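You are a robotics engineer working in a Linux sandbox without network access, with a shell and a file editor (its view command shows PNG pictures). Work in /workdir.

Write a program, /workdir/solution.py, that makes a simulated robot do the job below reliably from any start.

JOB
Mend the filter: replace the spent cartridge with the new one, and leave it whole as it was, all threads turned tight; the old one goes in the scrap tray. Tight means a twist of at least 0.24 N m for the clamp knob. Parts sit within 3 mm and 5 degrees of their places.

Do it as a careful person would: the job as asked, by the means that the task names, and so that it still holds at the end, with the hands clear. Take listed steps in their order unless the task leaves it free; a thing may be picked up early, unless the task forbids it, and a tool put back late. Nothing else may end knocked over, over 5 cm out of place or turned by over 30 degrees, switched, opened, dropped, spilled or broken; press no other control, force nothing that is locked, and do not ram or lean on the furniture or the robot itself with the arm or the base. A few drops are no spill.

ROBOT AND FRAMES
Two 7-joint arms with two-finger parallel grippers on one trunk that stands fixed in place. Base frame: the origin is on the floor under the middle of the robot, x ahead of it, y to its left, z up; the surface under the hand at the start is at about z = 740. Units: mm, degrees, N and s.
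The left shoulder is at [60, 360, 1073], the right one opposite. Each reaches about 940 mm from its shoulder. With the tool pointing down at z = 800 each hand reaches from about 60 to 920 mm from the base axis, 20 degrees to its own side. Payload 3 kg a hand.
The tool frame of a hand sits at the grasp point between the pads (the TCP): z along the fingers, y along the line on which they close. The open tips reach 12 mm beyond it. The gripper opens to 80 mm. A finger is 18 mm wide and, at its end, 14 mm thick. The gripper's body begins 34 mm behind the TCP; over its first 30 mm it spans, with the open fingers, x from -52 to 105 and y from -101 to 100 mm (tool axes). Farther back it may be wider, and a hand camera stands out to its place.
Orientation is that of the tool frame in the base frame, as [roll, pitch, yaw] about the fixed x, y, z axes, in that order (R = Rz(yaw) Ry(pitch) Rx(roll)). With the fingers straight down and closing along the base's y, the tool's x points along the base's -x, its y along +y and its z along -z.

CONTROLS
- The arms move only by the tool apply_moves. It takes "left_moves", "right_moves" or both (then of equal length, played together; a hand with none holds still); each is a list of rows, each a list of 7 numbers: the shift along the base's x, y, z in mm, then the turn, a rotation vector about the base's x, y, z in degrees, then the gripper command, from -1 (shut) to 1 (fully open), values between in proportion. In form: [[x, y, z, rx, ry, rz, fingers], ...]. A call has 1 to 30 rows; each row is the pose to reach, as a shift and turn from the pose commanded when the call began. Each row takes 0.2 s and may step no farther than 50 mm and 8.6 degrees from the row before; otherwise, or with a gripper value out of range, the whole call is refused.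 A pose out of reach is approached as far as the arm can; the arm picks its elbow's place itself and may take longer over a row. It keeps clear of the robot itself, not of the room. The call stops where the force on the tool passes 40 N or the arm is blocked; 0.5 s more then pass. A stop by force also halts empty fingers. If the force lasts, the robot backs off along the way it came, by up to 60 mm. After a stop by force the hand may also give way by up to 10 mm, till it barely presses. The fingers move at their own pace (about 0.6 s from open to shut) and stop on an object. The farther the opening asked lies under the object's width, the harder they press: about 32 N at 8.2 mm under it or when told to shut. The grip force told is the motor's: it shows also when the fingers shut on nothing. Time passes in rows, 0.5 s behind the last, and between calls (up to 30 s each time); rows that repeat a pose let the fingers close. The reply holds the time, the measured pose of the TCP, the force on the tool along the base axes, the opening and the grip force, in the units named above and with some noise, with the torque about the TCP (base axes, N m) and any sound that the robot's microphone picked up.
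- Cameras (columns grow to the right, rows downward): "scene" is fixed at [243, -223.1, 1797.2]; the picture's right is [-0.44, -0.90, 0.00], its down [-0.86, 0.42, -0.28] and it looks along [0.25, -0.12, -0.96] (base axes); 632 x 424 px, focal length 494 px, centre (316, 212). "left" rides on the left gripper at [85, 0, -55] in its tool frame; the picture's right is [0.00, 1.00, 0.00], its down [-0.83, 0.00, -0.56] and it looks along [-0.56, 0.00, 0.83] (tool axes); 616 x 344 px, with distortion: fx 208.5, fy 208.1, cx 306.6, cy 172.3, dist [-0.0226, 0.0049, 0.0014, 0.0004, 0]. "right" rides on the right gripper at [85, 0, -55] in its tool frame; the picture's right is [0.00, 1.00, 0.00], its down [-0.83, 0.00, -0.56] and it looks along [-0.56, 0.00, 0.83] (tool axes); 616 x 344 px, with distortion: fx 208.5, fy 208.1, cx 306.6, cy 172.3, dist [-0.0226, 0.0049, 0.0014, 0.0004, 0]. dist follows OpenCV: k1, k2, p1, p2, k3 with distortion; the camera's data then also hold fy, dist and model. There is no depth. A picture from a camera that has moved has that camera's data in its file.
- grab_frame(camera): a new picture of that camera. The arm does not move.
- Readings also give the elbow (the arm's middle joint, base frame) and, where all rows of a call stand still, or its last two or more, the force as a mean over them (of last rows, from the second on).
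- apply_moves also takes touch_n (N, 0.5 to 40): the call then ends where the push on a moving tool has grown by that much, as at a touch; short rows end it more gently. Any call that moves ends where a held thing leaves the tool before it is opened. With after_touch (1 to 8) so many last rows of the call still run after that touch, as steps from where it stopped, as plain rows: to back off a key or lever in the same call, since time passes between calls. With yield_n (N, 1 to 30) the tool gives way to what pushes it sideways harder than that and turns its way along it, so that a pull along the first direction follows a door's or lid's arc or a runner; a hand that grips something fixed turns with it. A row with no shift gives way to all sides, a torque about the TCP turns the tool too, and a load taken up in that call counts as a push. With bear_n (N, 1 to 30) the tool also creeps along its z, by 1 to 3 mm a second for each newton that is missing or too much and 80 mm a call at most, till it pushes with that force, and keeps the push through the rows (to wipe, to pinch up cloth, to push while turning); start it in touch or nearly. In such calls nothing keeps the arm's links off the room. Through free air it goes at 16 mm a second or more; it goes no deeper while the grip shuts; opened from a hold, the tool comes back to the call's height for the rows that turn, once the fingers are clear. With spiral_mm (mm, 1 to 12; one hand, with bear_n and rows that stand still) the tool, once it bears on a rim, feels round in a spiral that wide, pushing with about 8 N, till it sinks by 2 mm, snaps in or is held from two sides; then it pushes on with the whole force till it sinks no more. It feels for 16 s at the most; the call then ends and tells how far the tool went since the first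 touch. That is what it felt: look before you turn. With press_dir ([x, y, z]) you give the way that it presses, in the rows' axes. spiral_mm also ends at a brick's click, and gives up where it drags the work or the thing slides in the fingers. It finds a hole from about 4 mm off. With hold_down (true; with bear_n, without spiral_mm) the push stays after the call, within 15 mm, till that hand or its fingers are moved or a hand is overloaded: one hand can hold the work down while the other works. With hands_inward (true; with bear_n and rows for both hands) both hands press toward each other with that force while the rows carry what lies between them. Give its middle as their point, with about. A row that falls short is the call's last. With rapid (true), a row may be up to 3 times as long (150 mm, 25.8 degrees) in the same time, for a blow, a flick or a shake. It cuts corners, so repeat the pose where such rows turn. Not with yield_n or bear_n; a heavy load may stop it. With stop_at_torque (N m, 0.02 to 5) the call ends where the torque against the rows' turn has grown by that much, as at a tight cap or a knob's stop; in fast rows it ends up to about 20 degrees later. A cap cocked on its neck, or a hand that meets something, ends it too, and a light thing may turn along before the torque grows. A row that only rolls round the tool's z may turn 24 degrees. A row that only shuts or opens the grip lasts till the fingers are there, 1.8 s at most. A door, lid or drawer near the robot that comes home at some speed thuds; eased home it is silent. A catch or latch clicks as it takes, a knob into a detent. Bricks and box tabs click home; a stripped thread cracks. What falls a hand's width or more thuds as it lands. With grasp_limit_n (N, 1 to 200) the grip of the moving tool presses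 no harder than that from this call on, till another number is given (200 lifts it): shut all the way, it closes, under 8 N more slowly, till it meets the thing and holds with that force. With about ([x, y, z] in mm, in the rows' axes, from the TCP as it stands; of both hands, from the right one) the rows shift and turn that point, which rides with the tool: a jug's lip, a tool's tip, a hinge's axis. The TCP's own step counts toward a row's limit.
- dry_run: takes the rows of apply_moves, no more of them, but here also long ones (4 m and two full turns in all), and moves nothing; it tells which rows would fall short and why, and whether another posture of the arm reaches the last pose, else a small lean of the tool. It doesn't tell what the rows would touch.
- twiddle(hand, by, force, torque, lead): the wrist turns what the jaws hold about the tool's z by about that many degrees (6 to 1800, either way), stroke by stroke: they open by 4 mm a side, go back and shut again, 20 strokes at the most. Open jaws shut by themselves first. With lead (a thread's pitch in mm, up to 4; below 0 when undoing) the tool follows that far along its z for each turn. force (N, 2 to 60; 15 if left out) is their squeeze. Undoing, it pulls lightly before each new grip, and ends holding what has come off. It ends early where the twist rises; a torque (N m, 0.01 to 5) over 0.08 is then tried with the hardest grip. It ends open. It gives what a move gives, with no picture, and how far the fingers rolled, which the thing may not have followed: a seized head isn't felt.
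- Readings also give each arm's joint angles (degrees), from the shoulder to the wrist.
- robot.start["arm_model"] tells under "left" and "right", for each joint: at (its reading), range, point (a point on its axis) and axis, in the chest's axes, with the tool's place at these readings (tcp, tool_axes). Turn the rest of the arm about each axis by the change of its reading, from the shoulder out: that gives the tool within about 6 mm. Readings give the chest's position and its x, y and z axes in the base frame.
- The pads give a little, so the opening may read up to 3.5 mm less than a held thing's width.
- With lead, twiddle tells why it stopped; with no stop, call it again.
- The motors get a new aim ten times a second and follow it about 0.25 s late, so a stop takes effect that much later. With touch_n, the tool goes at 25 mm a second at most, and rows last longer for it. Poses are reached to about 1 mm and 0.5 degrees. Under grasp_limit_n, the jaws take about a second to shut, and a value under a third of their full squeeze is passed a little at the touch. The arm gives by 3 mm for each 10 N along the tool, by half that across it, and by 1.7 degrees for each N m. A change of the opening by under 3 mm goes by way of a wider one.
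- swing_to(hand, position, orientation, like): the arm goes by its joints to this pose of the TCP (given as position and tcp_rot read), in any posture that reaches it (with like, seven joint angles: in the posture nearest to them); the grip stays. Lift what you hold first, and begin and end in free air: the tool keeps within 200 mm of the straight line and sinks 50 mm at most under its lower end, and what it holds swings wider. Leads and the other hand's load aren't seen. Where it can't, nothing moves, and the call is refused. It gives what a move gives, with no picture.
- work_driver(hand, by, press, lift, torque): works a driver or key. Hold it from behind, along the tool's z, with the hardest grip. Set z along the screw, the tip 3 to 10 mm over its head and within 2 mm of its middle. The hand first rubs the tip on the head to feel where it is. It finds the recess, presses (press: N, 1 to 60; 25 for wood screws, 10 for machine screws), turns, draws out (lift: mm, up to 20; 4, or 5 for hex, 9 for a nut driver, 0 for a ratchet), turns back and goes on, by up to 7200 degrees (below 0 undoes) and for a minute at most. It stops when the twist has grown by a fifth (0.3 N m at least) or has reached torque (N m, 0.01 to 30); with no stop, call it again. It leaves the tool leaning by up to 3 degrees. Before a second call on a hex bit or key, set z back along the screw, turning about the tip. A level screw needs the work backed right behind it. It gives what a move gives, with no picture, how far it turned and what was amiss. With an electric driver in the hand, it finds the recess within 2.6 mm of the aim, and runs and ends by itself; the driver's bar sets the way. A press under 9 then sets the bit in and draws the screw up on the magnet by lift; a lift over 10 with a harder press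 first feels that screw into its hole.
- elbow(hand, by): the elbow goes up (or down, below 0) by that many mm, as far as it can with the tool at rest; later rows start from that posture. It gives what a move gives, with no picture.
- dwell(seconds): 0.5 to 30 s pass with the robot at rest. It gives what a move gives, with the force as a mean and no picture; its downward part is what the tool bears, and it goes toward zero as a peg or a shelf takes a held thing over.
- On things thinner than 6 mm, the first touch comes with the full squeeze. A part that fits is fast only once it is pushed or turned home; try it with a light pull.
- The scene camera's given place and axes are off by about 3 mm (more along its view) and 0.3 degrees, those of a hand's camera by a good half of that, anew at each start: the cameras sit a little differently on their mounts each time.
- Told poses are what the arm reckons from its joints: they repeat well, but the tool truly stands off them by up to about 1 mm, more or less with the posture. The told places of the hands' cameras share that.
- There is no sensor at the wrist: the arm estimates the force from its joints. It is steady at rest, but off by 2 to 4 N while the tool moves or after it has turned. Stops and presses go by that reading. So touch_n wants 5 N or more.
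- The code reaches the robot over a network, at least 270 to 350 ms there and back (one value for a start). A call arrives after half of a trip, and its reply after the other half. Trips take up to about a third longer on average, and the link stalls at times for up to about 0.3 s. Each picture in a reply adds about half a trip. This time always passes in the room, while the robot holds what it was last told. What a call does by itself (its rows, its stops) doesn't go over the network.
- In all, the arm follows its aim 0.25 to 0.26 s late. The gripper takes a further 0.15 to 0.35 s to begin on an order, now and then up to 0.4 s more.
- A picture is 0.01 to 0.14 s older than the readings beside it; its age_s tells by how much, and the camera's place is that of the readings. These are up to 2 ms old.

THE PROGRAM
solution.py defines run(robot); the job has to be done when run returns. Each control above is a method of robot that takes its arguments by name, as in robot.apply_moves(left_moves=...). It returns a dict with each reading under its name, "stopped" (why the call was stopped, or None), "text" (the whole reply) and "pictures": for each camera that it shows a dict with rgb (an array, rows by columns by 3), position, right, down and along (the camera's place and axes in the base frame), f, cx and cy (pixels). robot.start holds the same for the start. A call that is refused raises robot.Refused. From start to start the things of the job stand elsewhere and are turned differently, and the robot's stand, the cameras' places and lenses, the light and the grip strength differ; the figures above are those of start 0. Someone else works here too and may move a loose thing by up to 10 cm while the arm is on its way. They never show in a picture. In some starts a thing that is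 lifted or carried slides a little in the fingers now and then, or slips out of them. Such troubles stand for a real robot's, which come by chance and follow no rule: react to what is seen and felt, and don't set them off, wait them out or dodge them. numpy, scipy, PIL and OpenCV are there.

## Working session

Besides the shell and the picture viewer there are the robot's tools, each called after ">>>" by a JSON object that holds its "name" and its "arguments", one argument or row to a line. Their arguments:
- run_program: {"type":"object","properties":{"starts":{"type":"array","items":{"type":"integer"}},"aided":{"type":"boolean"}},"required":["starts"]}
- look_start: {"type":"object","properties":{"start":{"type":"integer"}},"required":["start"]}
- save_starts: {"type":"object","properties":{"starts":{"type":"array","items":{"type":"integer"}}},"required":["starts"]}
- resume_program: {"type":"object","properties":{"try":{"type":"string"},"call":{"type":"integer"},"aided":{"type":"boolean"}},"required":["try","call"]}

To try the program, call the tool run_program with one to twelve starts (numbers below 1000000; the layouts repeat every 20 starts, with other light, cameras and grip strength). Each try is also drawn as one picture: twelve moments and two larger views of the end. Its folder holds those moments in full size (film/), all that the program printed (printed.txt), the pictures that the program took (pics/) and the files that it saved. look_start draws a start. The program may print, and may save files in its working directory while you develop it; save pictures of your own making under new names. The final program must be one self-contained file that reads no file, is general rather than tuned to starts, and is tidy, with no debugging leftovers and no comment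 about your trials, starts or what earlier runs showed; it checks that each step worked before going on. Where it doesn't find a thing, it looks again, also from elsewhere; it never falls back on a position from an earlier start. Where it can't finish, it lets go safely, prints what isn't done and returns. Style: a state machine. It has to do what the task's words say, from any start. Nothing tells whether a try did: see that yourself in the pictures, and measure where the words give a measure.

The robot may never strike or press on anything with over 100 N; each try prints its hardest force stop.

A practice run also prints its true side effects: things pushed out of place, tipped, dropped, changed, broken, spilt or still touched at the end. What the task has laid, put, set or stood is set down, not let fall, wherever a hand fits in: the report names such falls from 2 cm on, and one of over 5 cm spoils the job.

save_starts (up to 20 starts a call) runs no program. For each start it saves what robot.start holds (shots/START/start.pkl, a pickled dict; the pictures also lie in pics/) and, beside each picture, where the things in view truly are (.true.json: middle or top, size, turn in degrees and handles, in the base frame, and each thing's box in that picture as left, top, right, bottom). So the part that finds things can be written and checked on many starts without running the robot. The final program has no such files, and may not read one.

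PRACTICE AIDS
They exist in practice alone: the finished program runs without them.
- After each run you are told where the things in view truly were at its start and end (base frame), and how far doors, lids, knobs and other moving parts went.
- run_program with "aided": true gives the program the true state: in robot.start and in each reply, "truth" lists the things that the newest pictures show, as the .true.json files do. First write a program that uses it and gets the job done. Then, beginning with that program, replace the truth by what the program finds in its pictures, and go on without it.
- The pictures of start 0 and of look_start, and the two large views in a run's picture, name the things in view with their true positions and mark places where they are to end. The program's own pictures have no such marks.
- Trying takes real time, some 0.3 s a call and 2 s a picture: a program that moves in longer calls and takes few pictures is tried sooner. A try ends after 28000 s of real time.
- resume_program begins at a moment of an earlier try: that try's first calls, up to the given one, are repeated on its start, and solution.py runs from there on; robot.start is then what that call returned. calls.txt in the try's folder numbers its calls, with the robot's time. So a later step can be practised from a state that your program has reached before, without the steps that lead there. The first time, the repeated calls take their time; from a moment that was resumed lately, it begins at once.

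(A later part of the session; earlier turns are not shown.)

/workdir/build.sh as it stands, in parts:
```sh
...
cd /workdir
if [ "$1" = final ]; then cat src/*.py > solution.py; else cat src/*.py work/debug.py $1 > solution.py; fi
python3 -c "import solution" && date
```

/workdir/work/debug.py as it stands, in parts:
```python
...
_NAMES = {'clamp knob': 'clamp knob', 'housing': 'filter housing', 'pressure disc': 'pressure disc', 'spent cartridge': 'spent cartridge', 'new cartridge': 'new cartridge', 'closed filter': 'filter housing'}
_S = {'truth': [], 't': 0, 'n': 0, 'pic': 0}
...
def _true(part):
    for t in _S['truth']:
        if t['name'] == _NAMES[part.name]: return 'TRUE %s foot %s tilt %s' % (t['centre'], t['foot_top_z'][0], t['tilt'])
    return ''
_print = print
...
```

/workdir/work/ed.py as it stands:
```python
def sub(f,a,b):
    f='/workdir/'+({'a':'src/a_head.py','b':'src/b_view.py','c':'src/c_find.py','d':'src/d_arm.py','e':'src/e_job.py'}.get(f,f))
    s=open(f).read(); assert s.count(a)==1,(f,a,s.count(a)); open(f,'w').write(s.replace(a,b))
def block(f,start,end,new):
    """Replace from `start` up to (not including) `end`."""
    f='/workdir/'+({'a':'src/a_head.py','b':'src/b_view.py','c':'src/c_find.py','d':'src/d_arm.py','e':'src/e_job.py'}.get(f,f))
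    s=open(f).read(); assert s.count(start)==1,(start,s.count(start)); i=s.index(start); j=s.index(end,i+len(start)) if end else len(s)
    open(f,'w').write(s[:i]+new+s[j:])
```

```bash
cd /workdir; for s in 2 3 5 6 7 8; do echo "== $s"; grep -E "MOVED|PRINT|CAL|locate_held|seat_error|twiddle" runs/010_start$s/log.txt | sed -E 's/ q \[.*el -[0-9]+//' | cut -c1-190; done
```

```text
== 2
  1   1.3 MOVED scrap tray [ 566. -287.  744.] -> [ 566. -287.  757.] 0
  2   5.3 MOVED scrap tray [ 566. -287.  757.] -> [ 566. -287.  744.] None
  2   5.3 MOVED scrap tray [ 566. -287.  744.] -> [ 566. -287.  757.] 0
  3   9.8 MOVED scrap tray [ 566. -287.  757.] -> [ 566. -287.  744.] None
  3   9.8 MOVED ball washer [415. 164. 745.] -> [415. 222. 745.] 0
  3   9.8 MOVED seal ring [480. 164. 744.] -> [480. 222. 744.] 0
  4   9.8 MOVED ball washer [415. 222. 745.] -> [415. 164. 745.] 0
  4   9.8 MOVED seal ring [480. 222. 744.] -> [480. 164. 744.] 0
  4   9.8 MOVED ball washer [415. 164. 745.] -> [415. 222. 745.] 0
  4   9.8 MOVED seal ring [480. 164. 744.] -> [480. 222. 744.] 0
  5  14.1 MOVED scrap tray [ 566. -287.  744.] -> [ 566. -287.  757.] 0
  6  14.1 MOVED scrap tray [ 566. -287.  757.] -> [ 566. -287.  744.] None
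  6  14.1 MOVED scrap tray [ 566. -287.  744.] -> [ 566. -287.  757.] 0
  7  22.3 MOVED scrap tray [ 566. -287.  757.] -> [ 566. -287.  744.] None
  7  22.3 MOVED scrap tray [ 566. -287.  744.] -> [ 566. -287.  757.] 0
  7  22.3 MOVED seal ring [480. 222. 744.] -> [480. 164. 744.] 0
  7  22.3 MOVED ball washer [415. 222. 745.] -> [415. 164. 745.] 0
  7  22.3 MOVED brass collar [545. 164. 746.] -> [545. 222. 746.] 0
  7  22.3 MOVED tap bonnet [610. 164. 755.] -> [610. 222. 755.] 0
  7  22.3 MOVED seal ring [480. 164. 744.] -> [480. 222. 744.] 0
  8  23.5 MOVED scrap tray [ 566. -287.  757.] -> [ 566. -287.  744.] None
  8  23.5 MOVED scrap tray [ 566. -287.  744.] -> [ 566. -287.  757.] 0
  8  23.5 MOVED brass collar [545. 222. 746.] -> [545. 164. 746.] 0
  8  23.5 MOVED tap bonnet [610. 222. 755.] -> [610. 164. 755.] 0
  8  23.5 MOVED seal ring [480. 222. 744.] -> [480. 164. 744.] 0
  8  23.5 MOVED brass collar [545. 164. 746.] -> [545. 222. 746.] 0
  8  23.5 MOVED tap bonnet [610. 164. 755.] -> [610. 222. 755.] 0
  8  23.5 MOVED seal ring [480. 164. 744.] -> [480. 222. 744.] 0
  9  23.5 MOVED scrap tray [ 566. -287.  757.] -> [ 566. -287.  744.] None
  9  23.5 MOVED scrap tray [ 566. -287.  744.] -> [ 566. -287.  757.] 0
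  9  23.5 MOVED brass collar [545. 222. 746.] -> [545. 164. 746.] 0
  9  23.5 MOVED tap bonnet [610. 222. 755.] -> [610. 164. 755.] 0
  9  23.5 MOVED seal ring [480. 222. 744.] -> [480. 164. 744.] 0
  9  23.5 MOVED brass collar [545. 164. 746.] -> [545. 222. 746.] 0
  9  23.5 MOVED tap bonnet [610. 164. 755.] -> [610. 222. 755.] 0
  9  23.5 MOVED seal ring [480. 164. 744.] -> [480. 222. 744.] 0
 10  25.7 MOVED scrap tray [ 566. -287.  757.] -> [ 566. -287.  744.] None
 10  25.7 MOVED scrap tray [ 566. -287.  744.] -> [ 566. -287.  757.] 0
 10  25.7 MOVED brass collar [545. 222. 746.] -> [545. 164. 746.] 0
 10  25.7 MOVED tap bonnet [610. 222. 755.] -> [610. 164. 755.] 0
 10  25.7 MOVED seal ring [480. 222. 744.] -> [480. 164. 744.] 0
 10  25.7 MOVED brass collar [545. 164. 746.] -> [545. 222. 746.] 0
 10  25.7 MOVED tap bonnet [610. 164. 755.] -> [610. 222. 755.] 0
 10  25.7 MOVED seal ring [480. 164. 744.] -> [480. 222. 744.] 0
 10  25.7 MOVED ball washer [415. 164. 745.] -> [415. 222. 745.] 0
 11  27.9 MOVED scrap tray [ 566. -287.  757.] -> [ 566. -287.  744.] None
 11  27.9 MOVED scrap tray [ 566. -287.  744.] -> [ 566. -287.  757.] 0
 11  27.9 MOVED brass collar [545. 222. 746.] -> [545. 164. 746.] 0
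 11  27.9 MOVED tap bonnet [610. 222. 755.] -> [610. 164. 755.] 0
 11  27.9 MOVED seal ring [480. 222. 744.] -> [480. 164. 744.] 0
 11  27.9 MOVED ball washer [415. 222. 745.] -> [415. 164. 745.] 0
 11  27.9 MOVED brass collar [545. 164. 746.] -> [545. 222. 746.] 0
 11  27.9 MOVED tap bonnet [610. 164. 755.] -> [610. 222. 755.] 0
 11  27.9 MOVED seal ring [480. 164. 744.] -> [480. 222. 744.] 0
 11  27.9 MOVED ball washer [415. 164. 745.] -> [415. 222. 745.] 0
 12  27.9 MOVED scrap tray [ 566. -287.  757.] -> [ 566. -287.  744.] None
 12  27.9 MOVED scrap tray [ 566. -287.  744.] -> [ 566. -287.  757.] 0
 12  27.9 MOVED brass collar [545. 222. 746.] -> [545. 164. 746.] 0
 12  27.9 MOVED tap bonnet [610. 222. 755.] -> [610. 164. 755.] 0
 12  27.9 MOVED seal ring [480. 222. 744.] -> [480. 164. 744.] 0
 12  27.9 MOVED ball washer [415. 222. 745.] -> [415. 164. 745.] 0
 12  27.9 MOVED brass collar [545. 164. 746.] -> [545. 222. 746.] 0
 12  27.9 MOVED tap bonnet [610. 164. 755.] -> [610. 222. 755.] 0
 12  27.9 MOVED seal ring [480. 164. 744.] -> [480. 222. 744.] 0
 12  27.9 MOVED ball washer [415. 164. 745.] -> [415. 222. 745.] 0
 13  30.6 MOVED scrap tray [ 566. -287.  757.] -> [ 566. -287.  744.] None
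 13  30.6 MOVED scrap tray [ 566. -287.  744.] -> [ 566. -287.  757.] 0
 13  30.6 MOVED brass collar [545. 222. 746.] -> [545. 164. 746.] 0
 13  30.6 MOVED tap bonnet [610. 222. 755.] -> [610. 164. 755.] 0
 13  30.6 MOVED seal ring [480. 222. 744.] -> [480. 164. 744.] 0
 13  30.6 MOVED ball washer [415. 222. 745.] -> [415. 164. 745.] 0
 13  30.6 MOVED brass collar [545. 164. 746.] -> [545. 222. 746.] 0
 13  30.6 MOVED tap bonnet [610. 164. 755.] -> [610. 222. 755.] 0
 13  30.6 MOVED seal ring [480. 164. 744.] -> [480. 222. 744.] 0
 13  30.6 MOVED ball washer [415. 164. 745.] -> [415. 222. 745.] 0
 14  30.6 MOVED scrap tray [ 566. -287.  757.] -> [ 566. -287.  744.] None
 14  30.6 MOVED scrap tray [ 566. -287.  744.] -> [ 566. -287.  757.] 0
 14  30.6 MOVED brass collar [545. 222. 746.] -> [545. 164. 746.] 0
 14  30.6 MOVED tap bonnet [610. 222. 755.] -> [610. 164. 755.] 0
 14  30.6 MOVED seal ring [480. 222. 744.] -> [480. 164. 744.] 0
 14  30.6 MOVED ball washer [415. 222. 745.] -> [415. 164. 745.] 0
 14  30.6 MOVED brass collar [545. 164. 746.] -> [545. 222. 746.] 0
 14  30.6 MOVED tap bonnet [610. 164. 755.] -> [610. 222. 755.] 0
 14  30.6 MOVED seal ring [480. 164. 744.] -> [480. 222. 744.] 0
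 14  30.6 MOVED ball washer [415. 164. 745.] -> [415. 222. 745.] 0
 15  33.7 MOVED scrap tray [ 566. -287.  757.] -> [ 566. -287.  744.] None
 15  33.7 MOVED scrap tray [ 566. -287.  744.] -> [ 566. -287.  757.] 0
 15  33.7 MOVED brass collar [545. 222. 746.] -> [545. 164. 746.] 0
 15  33.7 MOVED tap bonnet [610. 222. 755.] -> [610. 164. 755.] 0
 15  33.7 MOVED seal ring [480. 222. 744.] -> [480. 164. 744.] 0
 15  33.7 MOVED ball washer [415. 222. 745.] -> [415. 164. 745.] 0
 15  33.7 MOVED brass collar [545. 164. 746.] -> [545. 222. 746.] 0
 15  33.7 MOVED tap bonnet [610. 164. 755.] -> [610. 222. 755.] 0
 15  33.7 MOVED seal ring [480. 164. 744.] -> [480. 222. 744.] 0
 15  33.7 MOVED ball washer [415. 164. 745.] -> [415. 222. 745.] 0
 16  33.7 MOVED scrap tray [ 566. -287.  757.] -> [ 566. -287.  744.] None
 16  33.7 MOVED scrap tray [ 566. -287.  744.] -> [ 566. -287.  757.] 0
 16  33.7 MOVED brass collar [545. 222. 746.] -> [545. 164. 746.] 0
 16  33.7 MOVED tap bonnet [610. 222. 755.] -> [610. 164. 755.] 0
 16  33.7 MOVED seal ring [480. 222. 744.] -> [480. 164. 744.] 0
 16  33.7 MOVED ball washer [415. 222. 745.] -> [415. 164. 745.] 0
 16  33.7 MOVED brass collar [545. 164. 746.] -> [545. 222. 746.] 0
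 16  33.7 MOVED tap bonnet [610. 164. 755.] -> [610. 222. 755.] 0
 16  33.7 MOVED seal ring [480. 164. 744.] -> [480. 222. 744.] 0
 16  33.7 MOVED ball washer [415. 164. 745.] -> [415. 222. 745.] 0
 16  33.7   CAL [ 540.15 -135.67] [-0.16  2.13 -2.62 -0.   -0.39] TRUE [540.0, -135.0, 837.0] foot 770.0 tilt 0
 17  38.2 MOVED scrap tray [ 566. -287.  757.] -> [ 566. -287.  744.] None
 17  38.2 MOVED scrap tray [ 566. -287.  744.] -> [ 566. -287.  757.] 0
 17  38.2 MOVED brass collar [545. 222. 746.] -> [545. 164. 746.] 0
 17  38.2 MOVED tap bonnet [610. 222. 755.] -> [610. 164. 755.] 0
 17  38.2 MOVED seal ring [480. 222. 744.] -> [480. 164. 744.] 0
 17  38.2 MOVED ball washer [415. 222. 745.] -> [415. 164. 745.] 0
 17  38.2 MOVED brass collar [545. 164. 746.] -> [545. 222. 746.] 0
 17  38.2 MOVED tap bonnet [610. 164. 755.] -> [610. 222. 755.] 0
 17  38.2 MOVED seal ring [480. 164. 744.] -> [480. 222. 744.] 0
 17  38.2 MOVED ball washer [415. 164. 745.] -> [415. 222. 745.] 0
 18  39.3 MOVED scrap tray [ 566. -287.  757.] -> [ 566. -287.  744.] None
 18  39.3 MOVED scrap tray [ 566. -287.  744.] -> [ 566. -287.  757.] 0
 18  39.3 MOVED brass collar [545. 222. 746.] -> [545. 164. 746.] 0
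 18  39.3 MOVED tap bonnet [610. 222. 755.] -> [610. 164. 755.] 0
 18  39.3 MOVED seal ring [480. 222. 744.] -> [480. 164. 744.] 0
 18  39.3 MOVED ball washer [415. 222. 745.] -> [415. 164. 745.] 0
 18  39.3 MOVED brass collar [545. 164. 746.] -> [545. 222. 746.] 0
 18  39.3 MOVED tap bonnet [610. 164. 755.] -> [610. 222. 755.] 0
 18  39.3 MOVED seal ring [480. 164. 744.] -> [480. 222. 744.] 0
 18  39.3 MOVED ball washer [415. 164. 745.] -> [415. 222. 745.] 0
 19  41.2 MOVED scrap tray [ 566. -287.  757.] -> [ 566. -287.  744.] None
 19  41.2 MOVED scrap tray [ 566. -287.  744.] -> [ 566. -287.  757.] 0
 19  41.2 MOVED brass collar [545. 222. 746.] -> [545. 164. 746.] 0
 19  41.2 MOVED tap bonnet [610. 222. 755.] -> [610. 164. 755.] 0
 19  41.2 MOVED seal ring [480. 222. 744.] -> [480. 164. 744.] 0
 19  41.2 MOVED ball washer [415. 222. 745.] -> [415. 164. 745.] 0
 19  41.2 MOVED brass collar [545. 164. 746.] -> [545. 222. 746.] 0
 19  41.2 MOVED tap bonnet [610. 164. 755.] -> [610. 222. 755.] 0
 19  41.2 MOVED seal ring [480. 164. 744.] -> [480. 222. 744.] 0
 19  41.2 MOVED ball washer [415. 164. 745.] -> [415. 222. 745.] 0
 20  43.1 MOVED scrap tray [ 566. -287.  757.] -> [ 566. -287.  744.] None
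 20  43.1 MOVED scrap tray [ 566. -287.  744.] -> [ 566. -287.  757.] 0
 20  43.1 MOVED brass collar [545. 222. 746.] -> [545. 164. 746.] 0
 20  43.1 MOVED tap bonnet [610. 222. 755.] -> [610. 164. 755.] 0
 20  43.1 MOVED seal ring [480. 222. 744.] -> [480. 164. 744.] 0
 20  43.1 MOVED ball washer [415. 222. 745.] -> [415. 164. 745.] 0
 20  43.1 MOVED brass collar [545. 164. 746.] -> [545. 222. 746.] 0
 20  43.1 MOVED tap bonnet [610. 164. 755.] -> [610. 222. 755.] 0
 20  43.1 MOVED seal ring [480. 164. 744.] -> [480. 222. 744.] 0
 20  43.1 MOVED ball washer [415. 164. 745.] -> [415. 222. 745.] 0
 21  45.0 MOVED scrap tray [ 566. -287.  757.] -> [ 566. -287.  744.] None
 21  45.0 MOVED scrap tray [ 566. -287.  744.] -> [ 566. -287.  757.] 0
 21  45.0 MOVED brass collar [545. 222. 746.] -> [545. 164. 746.] 0
 21  45.0 MOVED tap bonnet [610. 222. 755.] -> [610. 164. 755.] 0
 21  45.0 MOVED seal ring [480. 222. 744.] -> [480. 164. 744.] 0
 21  45.0 MOVED ball washer [415. 222. 745.] -> [415. 164. 745.] 0
 21  45.0 MOVED brass collar [545. 164. 746.] -> [545. 222. 746.] 0
 21  45.0 MOVED tap bonnet [610. 164. 755.] -> [610. 222. 755.] 0
 21  45.0 MOVED seal ring [480. 164. 744.] -> [480. 222. 744.] 0
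 21  45.0 MOVED ball washer [415. 164. 745.] -> [415. 222. 745.] 0
 22  46.4 MOVED scrap tray [ 566. -287.  757.] -> [ 566. -287.  744.] None
 22  46.4 MOVED scrap tray [ 566. -287.  744.] -> [ 566. -287.  757.] 0
 22  46.4 MOVED brass collar [545. 222. 746.] -> [545. 164. 746.] 0
 22  46.4 MOVED tap bonnet [610. 222. 755.] -> [610. 164. 755.] 0
 22  46.4 MOVED seal ring [480. 222. 744.] -> [480. 164. 744.] 0
 22  46.4 MOVED ball washer [415. 222. 745.] -> [415. 164. 745.] 0
 22  46.4 MOVED brass collar [545. 164. 746.] -> [545. 222. 746.] 0
 22  46.4 MOVED tap bonnet [610. 164. 755.] -> [610. 222. 755.] 0
 22  46.4 MOVED seal ring [480. 164. 744.] -> [480. 222. 744.] 0
 22  46.4 MOVED ball washer [415. 164. 745.] -> [415. 222. 745.] 0
 23  48.4 MOVED scrap tray [ 566. -287.  757.] -> [ 566. -287.  744.] None
 23  48.4 MOVED scrap tray [ 566. -287.  744.] -> [ 566. -287.  757.] 0
 23  48.4 MOVED brass collar [545. 222. 746.] -> [545. 164. 746.] 0
 23  48.4 MOVED tap bonnet [610. 222. 755.] -> [610. 164. 755.] 0
 23  48.4 MOVED seal ring [480. 222. 744.] -> [480. 164. 744.] 0
 23  48.4 MOVED ball washer [415. 222. 745.] -> [415. 164. 745.] 0
 23  48.4 MOVED brass collar [545. 164. 746.] -> [545. 222. 746.] 0
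 23  48.4 MOVED tap bonnet [610. 164. 755.] -> [610. 222. 755.] 0
 23  48.4 MOVED seal ring [480. 164. 744.] -> [480. 222. 744.] 0
 23  48.4 MOVED ball washer [415. 164. 745.] -> [415. 222. 745.] 0
 24  51.5 MOVED scrap tray [ 566. -287.  757.] -> [ 566. -287.  744.] None
 24  51.5 MOVED scrap tray [ 566. -287.  744.] -> [ 566. -287.  757.] 0
 24  51.5 MOVED brass collar [545. 222. 746.] -> [545. 164. 746.] 0
 24  51.5 MOVED tap bonnet [610. 222. 755.] -> [610. 164. 755.] 0
 24  51.5 MOVED seal ring [480. 222. 744.] -> [480. 164. 744.] 0
 24  51.5 MOVED ball washer [415. 222. 745.] -> [415. 164. 745.] 0
 24  51.5 MOVED brass collar [545. 164. 746.] -> [545. 222. 746.] 0
 24  51.5 MOVED tap bonnet [610. 164. 755.] -> [610. 222. 755.] 0
 24  51.5 MOVED seal ring [480. 164. 744.] -> [480. 222. 744.] 0
 24  51.5 MOVED ball washer [415. 164. 745.] -> [415. 222. 745.] 0
 25  53.0 MOVED scrap tray [ 566. -287.  757.] -> [ 566. -287.  744.] None
 25  53.0 MOVED scrap tray [ 566. -287.  744.] -> [ 566. -287.  757.] 0
 25  53.0 MOVED brass collar [545. 222. 746.] -> [545. 164. 746.] 0
 25  53.0 MOVED tap bonnet [610. 222. 755.] -> [610. 164. 755.] 0
 25  53.0 MOVED seal ring [480. 222. 744.] -> [480. 164. 744.] 0
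 25  53.0 MOVED ball washer [415. 222. 745.] -> [415. 164. 745.] 0
 25  53.0 MOVED brass collar [545. 164. 746.] -> [545. 222. 746.] 0
 25  53.0 MOVED tap bonnet [610. 164. 755.] -> [610. 222. 755.] 0
 25  53.0 MOVED seal ring [480. 164. 744.] -> [480. 222. 744.] 0
 25  53.0 MOVED ball washer [415. 164. 745.] -> [415. 222. 745.] 0
 26  54.1 MOVED scrap tray [ 566. -287.  757.] -> [ 566. -287.  744.] None
 26  54.1 MOVED scrap tray [ 566. -287.  744.] -> [ 566. -287.  757.] 0
 26  54.1 MOVED brass collar [545. 222. 746.] -> [545. 164. 746.] 0
 26  54.1 MOVED tap bonnet [610. 222. 755.] -> [610. 164. 755.] 0
 26  54.1 MOVED seal ring [480. 222. 744.] -> [480. 164. 744.] 0
 26  54.1 MOVED ball washer [415. 222. 745.] -> [415. 164. 745.] 0
 26  54.1 MOVED brass collar [545. 164. 746.] -> [545. 222. 746.] 0
 26  54.1 MOVED tap bonnet [610. 164. 755.] -> [610. 222. 755.] 0
 26  54.1 MOVED seal ring [480. 164. 744.] -> [480. 222. 744.] 0
 26  54.1 MOVED ball washer [415. 164. 745.] -> [415. 222. 745.] 0
 27  55.9 MOVED scrap tray [ 566. -287.  757.] -> [ 566. -287.  744.] None
 27  55.9 MOVED scrap tray [ 566. -287.  744.] -> [ 566. -287.  757.] 0
 27  55.9 MOVED brass collar [545. 222. 746.] -> [545. 164. 746.] 0
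 27  55.9 MOVED tap bonnet [610. 222. 755.] -> [610. 164. 755.] 0
 27  55.9 MOVED seal ring [480. 222. 744.] -> [480. 164. 744.] 0
 27  55.9 MOVED ball washer [415. 222. 745.] -> [415. 164. 745.] 0
 27  55.9 MOVED brass collar [545. 164. 746.] -> [545. 222. 746.] 0
 27  55.9 MOVED tap bonnet [610. 164. 755.] -> [610. 222. 755.] 0
 27  55.9 MOVED seal ring [480. 164. 744.] -> [480. 222. 744.] 0
 27  55.9 MOVED ball washer [415. 164. 745.] -> [415. 222. 745.] 0
 28  58.9 MOVED scrap tray [ 566. -287.  757.] -> [ 566. -287.  744.] None
 28  58.9 MOVED scrap tray [ 566. -287.  744.] -> [ 566. -287.  757.] 0
 28  58.9 MOVED brass collar [545. 222. 746.] -> [545. 164. 746.] 0
 28  58.9 MOVED tap bonnet [610. 222. 755.] -> [610. 164. 755.] 0
< truncated lines 223-12123 >
...r [545. 164. 746.] -> [545. 222. 746.] 0
215 414.6 MOVED tap bonnet [610. 164. 755.] -> [610. 222. 755.] 0
215 414.6 MOVED seal ring [480. 164. 744.] -> [480. 222. 744.] 0
215 414.6 MOVED ball washer [415. 164. 745.] -> [415. 222. 745.] 0
216 417.7 MOVED scrap tray [ 483. -313.  757.] -> [ 483. -313.  744.] None
216 417.7 MOVED scrap tray [ 483. -313.  744.] -> [ 483. -313.  757.] 0
216 417.7 MOVED brass collar [545. 222. 746.] -> [545. 164. 746.] 0
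216 417.7 MOVED tap bonnet [610. 222. 755.] -> [610. 164. 755.] 0
216 417.7 MOVED seal ring [480. 222. 744.] -> [480. 164. 744.] 0
216 417.7 MOVED ball washer [415. 222. 745.] -> [415. 164. 745.] 0
216 417.7 MOVED brass collar [545. 164. 746.] -> [545. 222. 746.] 0
216 417.7 MOVED tap bonnet [610. 164. 755.] -> [610. 222. 755.] 0
216 417.7 MOVED seal ring [480. 164. 744.] -> [480. 222. 744.] 0
216 417.7 MOVED ball washer [415. 164. 745.] -> [415. 222. 745.] 0
217 419.2 MOVED scrap tray [ 483. -313.  757.] -> [ 483. -313.  744.] None
217 419.2 MOVED scrap tray [ 483. -313.  744.] -> [ 483. -313.  757.] 0
217 419.2 MOVED brass collar [545. 222. 746.] -> [545. 164. 746.] 0
217 419.2 MOVED tap bonnet [610. 222. 755.] -> [610. 164. 755.] 0
217 419.2 MOVED seal ring [480. 222. 744.] -> [480. 164. 744.] 0
217 419.2 MOVED ball washer [415. 222. 745.] -> [415. 164. 745.] 0
217 419.2 MOVED brass collar [545. 164. 746.] -> [545. 222. 746.] 0
217 419.2 MOVED tap bonnet [610. 164. 755.] -> [610. 222. 755.] 0
217 419.2 MOVED seal ring [480. 164. 744.] -> [480. 222. 744.] 0
217 419.2 MOVED ball washer [415. 164. 745.] -> [415. 222. 745.] 0
218 422.3 MOVED scrap tray [ 483. -313.  757.] -> [ 483. -313.  744.] None
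218 422.3 MOVED scrap tray [ 483. -313.  744.] -> [ 483. -313.  757.] 0
218 422.3 MOVED brass collar [545. 222. 746.] -> [545. 164. 746.] 0
218 422.3 MOVED tap bonnet [610. 222. 755.] -> [610. 164. 755.] 0
218 422.3 MOVED seal ring [480. 222. 744.] -> [480. 164. 744.] 0
218 422.3 MOVED ball washer [415. 222. 745.] -> [415. 164. 745.] 0
218 422.3 MOVED brass collar [545. 164. 746.] -> [545. 222. 746.] 0
218 422.3 MOVED tap bonnet [610. 164. 755.] -> [610. 222. 755.] 0
218 422.3 MOVED seal ring [480. 164. 744.] -> [480. 222. 744.] 0
218 422.3 MOVED ball washer [415. 164. 745.] -> [415. 222. 745.] 0
219 424.3 MOVED scrap tray [ 483. -313.  757.] -> [ 483. -313.  744.] None
219 424.3 MOVED scrap tray [ 483. -313.  744.] -> [ 483. -313.  757.] 0
219 424.3 MOVED brass collar [545. 222. 746.] -> [545. 164. 746.] 0
219 424.3 MOVED tap bonnet [610. 222. 755.] -> [610. 164. 755.] 0
219 424.3 MOVED seal ring [480. 222. 744.] -> [480. 164. 744.] 0
219 424.3 MOVED ball washer [415. 222. 745.] -> [415. 164. 745.] 0
219 424.3 MOVED brass collar [545. 164. 746.] -> [545. 222. 746.] 0
219 424.3 MOVED tap bonnet [610. 164. 755.] -> [610. 222. 755.] 0
219 424.3 MOVED seal ring [480. 164. 744.] -> [480. 222. 744.] 0
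219 424.3 MOVED ball washer [415. 164. 745.] -> [415. 222. 745.] 0
220 427.4 MOVED scrap tray [ 483. -313.  757.] -> [ 483. -313.  744.] None
220 427.4 MOVED scrap tray [ 483. -313.  744.] -> [ 483. -313.  757.] 0
220 427.4 MOVED brass collar [545. 222. 746.] -> [545. 164. 746.] 0
220 427.4 MOVED tap bonnet [610. 222. 755.] -> [610. 164. 755.] 0
220 427.4 MOVED seal ring [480. 222. 744.] -> [480. 164. 744.] 0
220 427.4 MOVED ball washer [415. 222. 745.] -> [415. 164. 745.] 0
220 427.4 MOVED brass collar [545. 164. 746.] -> [545. 222. 746.] 0
220 427.4 MOVED tap bonnet [610. 164. 755.] -> [610. 222. 755.] 0
220 427.4 MOVED seal ring [480. 164. 744.] -> [480. 222. 744.] 0
220 427.4 MOVED ball washer [415. 164. 745.] -> [415. 222. 745.] 0
221 428.6 MOVED scrap tray [ 483. -313.  757.] -> [ 483. -313.  744.] None
221 428.6 MOVED scrap tray [ 483. -313.  744.] -> [ 483. -313.  757.] 0
221 428.6 MOVED brass collar [545. 222. 746.] -> [545. 164. 746.] 0
221 428.6 MOVED tap bonnet [610. 222. 755.] -> [610. 164. 755.] 0
221 428.6 MOVED seal ring [480. 222. 744.] -> [480. 164. 744.] 0
221 428.6 MOVED ball washer [415. 222. 745.] -> [415. 164. 745.] 0
221 428.6 MOVED brass collar [545. 164. 746.] -> [545. 222. 746.] 0
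221 428.6 MOVED tap bonnet [610. 164. 755.] -> [610. 222. 755.] 0
221 428.6 MOVED seal ring [480. 164. 744.] -> [480. 222. 744.] 0
221 428.6 MOVED ball washer [415. 164. 745.] -> [415. 222. 745.] 0
222 431.6 MOVED scrap tray [ 483. -313.  757.] -> [ 483. -313.  744.] None
222 431.6 MOVED scrap tray [ 483. -313.  744.] -> [ 483. -313.  757.] 0
222 431.6 MOVED brass collar [545. 222. 746.] -> [545. 164. 746.] 0
222 431.6 MOVED tap bonnet [610. 222. 755.] -> [610. 164. 755.] 0
222 431.6 MOVED seal ring [480. 222. 744.] -> [480. 164. 744.] 0
222 431.6 MOVED ball washer [415. 222. 745.] -> [415. 164. 745.] 0
222 431.6 MOVED brass collar [545. 164. 746.] -> [545. 222. 746.] 0
222 431.6 MOVED tap bonnet [610. 164. 755.] -> [610. 222. 755.] 0
222 431.6 MOVED seal ring [480. 164. 744.] -> [480. 222. 744.] 0
222 431.6 MOVED ball washer [415. 164. 745.] -> [415. 222. 745.] 0
223 433.7 MOVED scrap tray [ 483. -313.  757.] -> [ 483. -313.  744.] None
223 433.7 MOVED scrap tray [ 483. -313.  744.] -> [ 483. -313.  757.] 0
223 433.7 MOVED brass collar [545. 222. 746.] -> [545. 164. 746.] 0
223 433.7 MOVED tap bonnet [610. 222. 755.] -> [610. 164. 755.] 0
223 433.7 MOVED seal ring [480. 222. 744.] -> [480. 164. 744.] 0
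223 433.7 MOVED ball washer [415. 222. 745.] -> [415. 164. 745.] 0
223 433.7 MOVED brass collar [545. 164. 746.] -> [545. 222. 746.] 0
223 433.7 MOVED tap bonnet [610. 164. 755.] -> [610. 222. 755.] 0
223 433.7 MOVED seal ring [480. 164. 744.] -> [480. 222. 744.] 0
223 433.7 MOVED ball washer [415. 164. 745.] -> [415. 222. 745.] 0
224 437.3 MOVED scrap tray [ 483. -313.  757.] -> [ 483. -313.  744.] None
224 437.3 MOVED scrap tray [ 483. -313.  744.] -> [ 483. -313.  757.] 0
224 437.3 MOVED brass collar [545. 222. 746.] -> [545. 164. 746.] 0
224 437.3 MOVED tap bonnet [610. 222. 755.] -> [610. 164. 755.] 0
224 437.3 MOVED seal ring [480. 222. 744.] -> [480. 164. 744.] 0
224 437.3 MOVED ball washer [415. 222. 745.] -> [415. 164. 745.] 0
224 437.3 MOVED brass collar [545. 164. 746.] -> [545. 222. 746.] 0
224 437.3 MOVED tap bonnet [610. 164. 755.] -> [610. 222. 755.] 0
224 437.3 MOVED seal ring [480. 164. 744.] -> [480. 222. 744.] 0
224 437.3 MOVED ball washer [415. 164. 745.] -> [415. 222. 745.] 0
225 438.7 MOVED scrap tray [ 483. -313.  757.] -> [ 483. -313.  744.] None
225 438.7 MOVED scrap tray [ 483. -313.  744.] -> [ 483. -313.  757.] 0
225 438.7 MOVED brass collar [545. 222. 746.] -> [545. 164. 746.] 0
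225 438.7 MOVED tap bonnet [610. 222. 755.] -> [610. 164. 755.] 0
225 438.7 MOVED seal ring [480. 222. 744.] -> [480. 164. 744.] 0
225 438.7 MOVED ball washer [415. 222. 745.] -> [415. 164. 745.] 0
225 438.7 MOVED brass collar [545. 164. 746.] -> [545. 222. 746.] 0
225 438.7 MOVED tap bonnet [610. 164. 755.] -> [610. 222. 755.] 0
225 438.7 MOVED seal ring [480. 164. 744.] -> [480. 222. 744.] 0
225 438.7 MOVED ball washer [415. 164. 745.] -> [415. 222. 745.] 0
226 441.7 MOVED scrap tray [ 483. -313.  757.] -> [ 483. -313.  744.] None
226 441.7 MOVED scrap tray [ 483. -313.  744.] -> [ 483. -313.  757.] 0
226 441.7 MOVED brass collar [545. 222. 746.] -> [545. 164. 746.] 0
226 441.7 MOVED tap bonnet [610. 222. 755.] -> [610. 164. 755.] 0
226 441.7 MOVED seal ring [480. 222. 744.] -> [480. 164. 744.] 0
226 441.7 MOVED ball washer [415. 222. 745.] -> [415. 164. 745.] 0
226 441.7 MOVED brass collar [545. 164. 746.] -> [545. 222. 746.] 0
226 441.7 MOVED tap bonnet [610. 164. 755.] -> [610. 222. 755.] 0
226 441.7 MOVED seal ring [480. 164. 744.] -> [480. 222. 744.] 0
226 441.7 MOVED ball washer [415. 164. 745.] -> [415. 222. 745.] 0
227 443.8 MOVED scrap tray [ 483. -313.  757.] -> [ 483. -313.  744.] None
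227 443.8 MOVED scrap tray [ 483. -313.  744.] -> [ 483. -313.  757.] 0
227 443.8 MOVED brass collar [545. 222. 746.] -> [545. 164. 746.] 0
227 443.8 MOVED tap bonnet [610. 222. 755.] -> [610. 164. 755.] 0
227 443.8 MOVED seal ring [480. 222. 744.] -> [480. 164. 744.] 0
227 443.8 MOVED ball washer [415. 222. 745.] -> [415. 164. 745.] 0
227 443.8 MOVED brass collar [545. 164. 746.] -> [545. 222. 746.] 0
227 443.8 MOVED tap bonnet [610. 164. 755.] -> [610. 222. 755.] 0
227 443.8 MOVED seal ring [480. 164. 744.] -> [480. 222. 744.] 0
227 443.8 MOVED ball washer [415. 164. 745.] -> [415. 222. 745.] 0
228 446.9 MOVED scrap tray [ 483. -313.  757.] -> [ 483. -313.  744.] None
228 446.9 MOVED scrap tray [ 483. -313.  744.] -> [ 483. -313.  757.] 0
228 446.9 MOVED brass collar [545. 222. 746.] -> [545. 164. 746.] 0
228 446.9 MOVED tap bonnet [610. 222. 755.] -> [610. 164. 755.] 0
228 446.9 MOVED seal ring [480. 222. 744.] -> [480. 164. 744.] 0
228 446.9 MOVED ball washer [415. 222. 745.] -> [415. 164. 745.] 0
228 446.9 MOVED brass collar [545. 164. 746.] -> [545. 222. 746.] 0
228 446.9 MOVED tap bonnet [610. 164. 755.] -> [610. 222. 755.] 0
228 446.9 MOVED seal ring [480. 164. 744.] -> [480. 222. 744.] 0
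228 446.9 MOVED ball washer [415. 164. 745.] -> [415. 222. 745.] 0
229 448.7 MOVED scrap tray [ 483. -313.  757.] -> [ 483. -313.  744.] None
229 448.7 MOVED scrap tray [ 483. -313.  744.] -> [ 483. -313.  757.] 0
229 448.7 MOVED brass collar [545. 222. 746.] -> [545. 164. 746.] 0
229 448.7 MOVED tap bonnet [610. 222. 755.] -> [610. 164. 755.] 0
229 448.7 MOVED seal ring [480. 222. 744.] -> [480. 164. 744.] 0
229 448.7 MOVED ball washer [415. 222. 745.] -> [415. 164. 745.] 0
229 448.7 MOVED brass collar [545. 164. 746.] -> [545. 222. 746.] 0
229 448.7 MOVED tap bonnet [610. 164. 755.] -> [610. 222. 755.] 0
229 448.7 MOVED seal ring [480. 164. 744.] -> [480. 222. 744.] 0
229 448.7 MOVED ball washer [415. 164. 745.] -> [415. 222. 745.] 0
230 450.9 MOVED scrap tray [ 483. -313.  757.] -> [ 483. -313.  744.] None
230 450.9 MOVED scrap tray [ 483. -313.  744.] -> [ 483. -313.  757.] 0
230 450.9 MOVED brass collar [545. 222. 746.] -> [545. 164. 746.] 0
230 450.9 MOVED tap bonnet [610. 222. 755.] -> [610. 164. 755.] 0
230 450.9 MOVED seal ring [480. 222. 744.] -> [480. 164. 744.] 0
230 450.9 MOVED ball washer [415. 222. 745.] -> [415. 164. 745.] 0
230 450.9 MOVED brass collar [545. 164. 746.] -> [545. 222. 746.] 0
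230 450.9 MOVED tap bonnet [610. 164. 755.] -> [610. 222. 755.] 0
230 450.9 MOVED seal ring [480. 164. 744.] -> [480. 222. 744.] 0
230 450.9 MOVED ball washer [415. 164. 745.] -> [415. 222. 745.] 0
231 452.0 MOVED scrap tray [ 483. -313.  757.] -> [ 483. -313.  744.] None
231 452.0 MOVED scrap tray [ 483. -313.  744.] -> [ 483. -313.  757.] 0
231 452.0 MOVED brass collar [545. 222. 746.] -> [545. 164. 746.] 0
231 452.0 MOVED tap bonnet [610. 222. 755.] -> [610. 164. 755.] 0
231 452.0 MOVED seal ring [480. 222. 744.] -> [480. 164. 744.] 0
231 452.0 MOVED ball washer [415. 222. 745.] -> [415. 164. 745.] 0
231 452.0 MOVED brass collar [545. 164. 746.] -> [545. 222. 746.] 0
231 452.0 MOVED tap bonnet [610. 164. 755.] -> [610. 222. 755.] 0
231 452.0 MOVED seal ring [480. 164. 744.] -> [480. 222. 744.] 0
231 452.0 MOVED ball washer [415. 164. 745.] -> [415. 222. 745.] 0
232 478.5   mv twiddle r [540.6, -135.4, 920.0] [180.0, 0.2, -99.0] F [-0.6, 0.5, 0.1] gap 53.9 0.0 fingers rolled: 163.0 | strokes: 4 | stopped: the twist at the wrist rose to the torque as
232 478.5 MOVED scrap tray [ 483. -313.  757.] -> [ 483. -313.  744.] None
232 478.5 MOVED scrap tray [ 483. -313.  744.] -> [ 483. -313.  757.] 0
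232 478.5 MOVED brass collar [545. 222. 746.] -> [545. 164. 746.] 0
232 478.5 MOVED tap bonnet [610. 222. 755.] -> [610. 164. 755.] 0
232 478.5 MOVED seal ring [480. 222. 744.] -> [480. 164. 744.] 0
232 478.5 MOVED ball washer [415. 222. 745.] -> [415. 164. 745.] 0
232 478.5 MOVED brass collar [545. 164. 746.] -> [545. 222. 746.] 0
232 478.5 MOVED tap bonnet [610. 164. 755.] -> [610. 222. 755.] 0
232 478.5 MOVED seal ring [480. 164. 744.] -> [480. 222. 744.] 0
232 478.5 MOVED ball washer [415. 164. 745.] -> [415. 222. 745.] 0
233 480.3 MOVED scrap tray [ 483. -313.  757.] -> [ 483. -313.  744.] None
233 480.3 MOVED scrap tray [ 483. -313.  744.] -> [ 483. -313.  757.] 0
233 480.3 MOVED brass collar [545. 222. 746.] -> [545. 164. 746.] 0
233 480.3 MOVED tap bonnet [610. 222. 755.] -> [610. 164. 755.] 0
233 480.3 MOVED seal ring [480. 222. 744.] -> [480. 164. 744.] 0
233 480.3 MOVED ball washer [415. 222. 745.] -> [415. 164. 745.] 0
233 480.3 MOVED brass collar [545. 164. 746.] -> [545. 222. 746.] 0
233 480.3 MOVED tap bonnet [610. 164. 755.] -> [610. 222. 755.] 0
233 480.3 MOVED seal ring [480. 164. 744.] -> [480. 222. 744.] 0
233 480.3 MOVED ball washer [415. 164. 745.] -> [415. 222. 745.] 0
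234 484.3 MOVED scrap tray [ 483. -313.  757.] -> [ 483. -313.  744.] None
234 484.3 MOVED scrap tray [ 483. -313.  744.] -> [ 483. -313.  757.] 0
234 484.3 MOVED brass collar [545. 222. 746.] -> [545. 164. 746.] 0
234 484.3 MOVED tap bonnet [610. 222. 755.] -> [610. 164. 755.] 0
234 484.3 MOVED seal ring [480. 222. 744.] -> [480. 164. 744.] 0
234 484.3 MOVED ball washer [415. 222. 745.] -> [415. 164. 745.] 0
234 484.3 MOVED brass collar [545. 164. 746.] -> [545. 222. 746.] 0
234 484.3 MOVED tap bonnet [610. 164. 755.] -> [610. 222. 755.] 0
234 484.3 MOVED seal ring [480. 164. 744.] -> [480. 222. 744.] 0
234 484.3 MOVED ball washer [415. 164. 745.] -> [415. 222. 745.] 0
235 484.3 MOVED scrap tray [ 483. -313.  757.] -> [ 483. -313.  744.] None
235 484.3 MOVED scrap tray [ 483. -313.  744.] -> [ 483. -313.  757.] 0
235 484.3 MOVED brass collar [545. 222. 746.] -> [545. 164. 746.] 0
235 484.3 MOVED tap bonnet [610. 222. 755.] -> [610. 164. 755.] 0
235 484.3 MOVED seal ring [480. 222. 744.] -> [480. 164. 744.] 0
235 484.3 MOVED ball washer [415. 222. 745.] -> [415. 164. 745.] 0
235 484.3 MOVED brass collar [545. 164. 746.] -> [545. 222. 746.] 0
235 484.3 MOVED tap bonnet [610. 164. 755.] -> [610. 222. 755.] 0
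235 484.3 MOVED seal ring [480. 164. 744.] -> [480. 222. 744.] 0
235 484.3 MOVED ball washer [415. 164. 745.] -> [415. 222. 745.] 0
235 484.3   seat_error 0.31853942862993756
236 484.3 MOVED scrap tray [ 483. -313.  757.] -> [ 483. -313.  744.] None
236 484.3 MOVED scrap tray [ 483. -313.  744.] -> [ 483. -313.  757.] 0
236 484.3 MOVED brass collar [545. 222. 746.] -> [545. 164. 746.] 0
236 484.3 MOVED tap bonnet [610. 222. 755.] -> [610. 164. 755.] 0
236 484.3 MOVED seal ring [480. 222. 744.] -> [480. 164. 744.] 0
236 484.3 MOVED ball washer [415. 222. 745.] -> [415. 164. 745.] 0
236 484.3 MOVED brass collar [545. 164. 746.] -> [545. 222. 746.] 0
236 484.3 MOVED tap bonnet [610. 164. 755.] -> [610. 222. 755.] 0
236 484.3 MOVED seal ring [480. 164. 744.] -> [480. 222. 744.] 0
236 484.3 MOVED ball washer [415. 164. 745.] -> [415. 222. 745.] 0
236 484.3   seat_error 1.038808529150893
237 487.5 MOVED scrap tray [ 483. -313.  757.] -> [ 483. -313.  744.] None
237 487.5 MOVED scrap tray [ 483. -313.  744.] -> [ 483. -313.  757.] 0
237 487.5 PRINT done
```

```bash
cd /workdir && sed -i -E '/MOVED (scrap tray|ball|seal|brass|tap )/d' runs/010*/log.txt && cd work && python3 - <<'E'
from ed import *
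sub('work/debug.py',"""            for t in _S['truth']:
                c =""","""            for t in _S['truth']:
                if 'centre' not in t or t['name'] not in [*_NAMES.values(), 'scrap tray', 'water filter leaflet']: continue
                c =""")
E
cat > /workdir/work/sum.sh <<'E'
#!/bin/bash
# sum.sh RUNPREFIX [pattern] [max lines per run]
P=${2:-"MOVED|PRINT|CAL|same 0|NONE|twiddle"}
for d in /workdir/runs/$1*; do echo "== $(basename $d)"; grep -E "$P" $d/log.txt | sed -E 's/ q \[.*el -?[0-9]+//; s/ +/ /g; s/locate_held/held/; s/the twist at the wrist rose to the//' | cut -c1-170 | head -${3:-25}; done
E
chmod +x sum.sh; ./sum.sh 010 "MOVED|PRINT|CAL|same 0|NONE|seat_error"
```

```text
== 010_start2
 16 33.7 CAL [ 540.15 -135.67] [-0.16 2.13 -2.62 -0. -0.39] TRUE [540.0, -135.0, 837.0] foot 770.0 tilt 0
 76 160.8 held clamp knob foot [-0.45 -0.15 16.75] swing -1.6 roll 0.1 same 0 centre [440.35 -36.11 955.77] TRUE [440.0, -36.0, 955.0] foot 944.0 tilt 0
105 209.7 held pressure disc foot [-2.12 -0.16 14.61] swing -3.3 roll 0.1 same 0 centre [ 417.93 -144.25 949.83] TRUE [416.0, -144.0, 951.0] foot 945.0 tilt 0
120 235.5 held spent cartridge foot [ -1.31 -0.22 106.72] swing 0.4 roll 0.1 same 0 centre [ 561.96 -290.67 994.8 ] TRUE [561.0, -290.0, 995.0] foot 945.0 tilt 0
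145 278.2 seat_error 0.26243938105774167
163 305.9 seat_error 3.123483191585565
163 305.9 PRINT the pressure disc is not on its seat
176 326.3 seat_error 2.825751837716628
176 326.3 PRINT the pressure disc is not on its seat
183 335.4 held pressure disc foot [-3.99 -0.03 15.74] swing -2.1 roll 0.1 same 0 centre [ 544.81 -135.82 948.78] TRUE [541.0, -136.0, 951.0] foot 945.0 tilt 0
186 340.8 PRINT the pressure disc caught on its way down
188 341.9 held pressure disc foot [-4.09 -0.02 15.81] swing -1.8 roll 0.1 same 0 centre [ 540.34 -135.49 924.82] TRUE [536.0, -136.0, 927.0] foot 920.0 tilt 2
197 357.7 seat_error 3.363265710129532
197 357.7 PRINT the pressure disc is not on its seat
197 357.7 PRINT not done: the pressure disc is not on its seat
== 010_start3
 16 34.3 CAL [ 440.29 -134.68] [-0.31 2.1 -0.05 -0.2 -0. ] TRUE [440.0, -135.0, 837.0] foot 770.0 tilt 0
 76 154.6 held clamp knob foot [-1.08 0.07 16.99] swing 0.7 roll -0.1 same 0 centre [438.64 27.46 955. ] TRUE [438.0, 27.0, 955.0] foot 944.0 tilt 0
106 211.6 held pressure disc foot [-2.64 0.22 14.59] swing -2.5 roll -0.0 same 0 centre [536.89 53.22 949.74] TRUE [535.0, 51.0, 951.0] foot 945.0 tilt 0
138 268.0 held new cartridge foot [ 0.68 0.18 105.96] swing -0.1 roll -0.1 same 0 centre [ 439.4 -134.66 994.39] TRUE [438.0, -135.0, 995.0] foot 945.0 tilt 0
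146 285.3 seat_error 0.38112864727034773
161 310.6 PRINT the pressure disc caught on its way down
171 341.6 seat_error 2.5307109702003383
189 374.3 seat_error 1.561799205183371
204 407.6 PRINT the clamp knob caught on its way down
254 543.4 seat_error 0.734329101852709
255 543.4 seat_error 1.8243694873730334
256 546.7 PRINT done
== 010_start5
 16 32.7 CAL [ 540.6 -234.38] [ 0.13 0.11 -0.41 -0.57 -0.06] TRUE [540.0, -235.0, 837.0] foot 770.0 tilt 0
 70 145.3 MOVED clamp knob [ 541. -235. 923.] -> [ 541. -236. 927.] 0
141 270.2 seat_error 1.0338813823620214
159 297.7 seat_error 2.247386521777842
177 328.8 seat_error 1.499322557657356
233 464.1 seat_error 1.1181991948619696
234 464.1 seat_error 2.0728327438573517
234 464.1 PRINT not done: the clamp knob is not home
== 010_start6
 16 33.2 CAL [ 589.28 -184.66] [-1.63 0.3 0.86 0.04 -0.04] TRUE [590.0, -185.0, 837.0] foot 770.0 tilt 0
 71 149.3 MOVED clamp knob [ 590. -185. 923.] -> [ 590. -185. 928.] 0
104 210.7 held pressure disc foot [-3.31 -0.04 14.49] swing -1.7 roll 0.0 same 0 centre [ 456.37 -276.93 949.51] TRUE [456.0, -274.0, 951.0] foot 945.0 tilt 0
145 286.1 seat_error 0.8846606041725695
163 318.0 seat_error 0.900180243560072
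181 351.0 seat_error 0.8174969126124972
239 499.7 seat_error 0.3611968096930602
240 499.7 seat_error 2.6324485142781033
240 499.7 PRINT not done: the clamp knob is not home
== 010_start7
 16 34.4 CAL [ 539.52 -135.09] [-1.72 0.59 -0.23 -0.68 -0.15] TRUE [540.0, -135.0, 837.0] foot 770.0 tilt 0
 75 158.8 held clamp knob foot [-4.49 0.07 21.61] swing 4.4 roll 0.0 same 0 centre [430.98 -46.37 950.33] TRUE [428.0, -46.0, 952.0] foot 941.0 tilt 1
144 279.2 seat_error 0.7914919573815195
162 307.3 seat_error 2.689340892470102
180 340.5 seat_error 1.3243247201616064
238 483.5 seat_error 0.18177900812095552
239 483.5 seat_error 1.5079455154773131
240 486.7 PRINT done
== 010_start8
 16 35.0 CAL [ 540.25 -135.28] [-4.57 2.56 3.15 -0.49 0.03] TRUE [540.0, -135.0, 837.0] foot 770.0 tilt 0
 70 149.2 MOVED clamp knob [ 540. -135. 923.] -> [ 540. -135. 928.] 0
141 277.7 seat_error 0.6853762446103753
159 306.6 seat_error 1.7964011708712808
177 338.7 seat_error 0.8498811338180823
188 354.6 held clamp knob foot [-0.7 0.04 16.3 ] swing 0.2 roll 0.0 same 0 centre [ 540.61 -135.57 954.96] TRUE [539.0, -135.0, 955.0] foot 944.0 tilt 0
235 484.3 seat_error 0.31853942862993756
236 484.3 seat_error 1.038808529150893
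237 487.5 PRINT done
```

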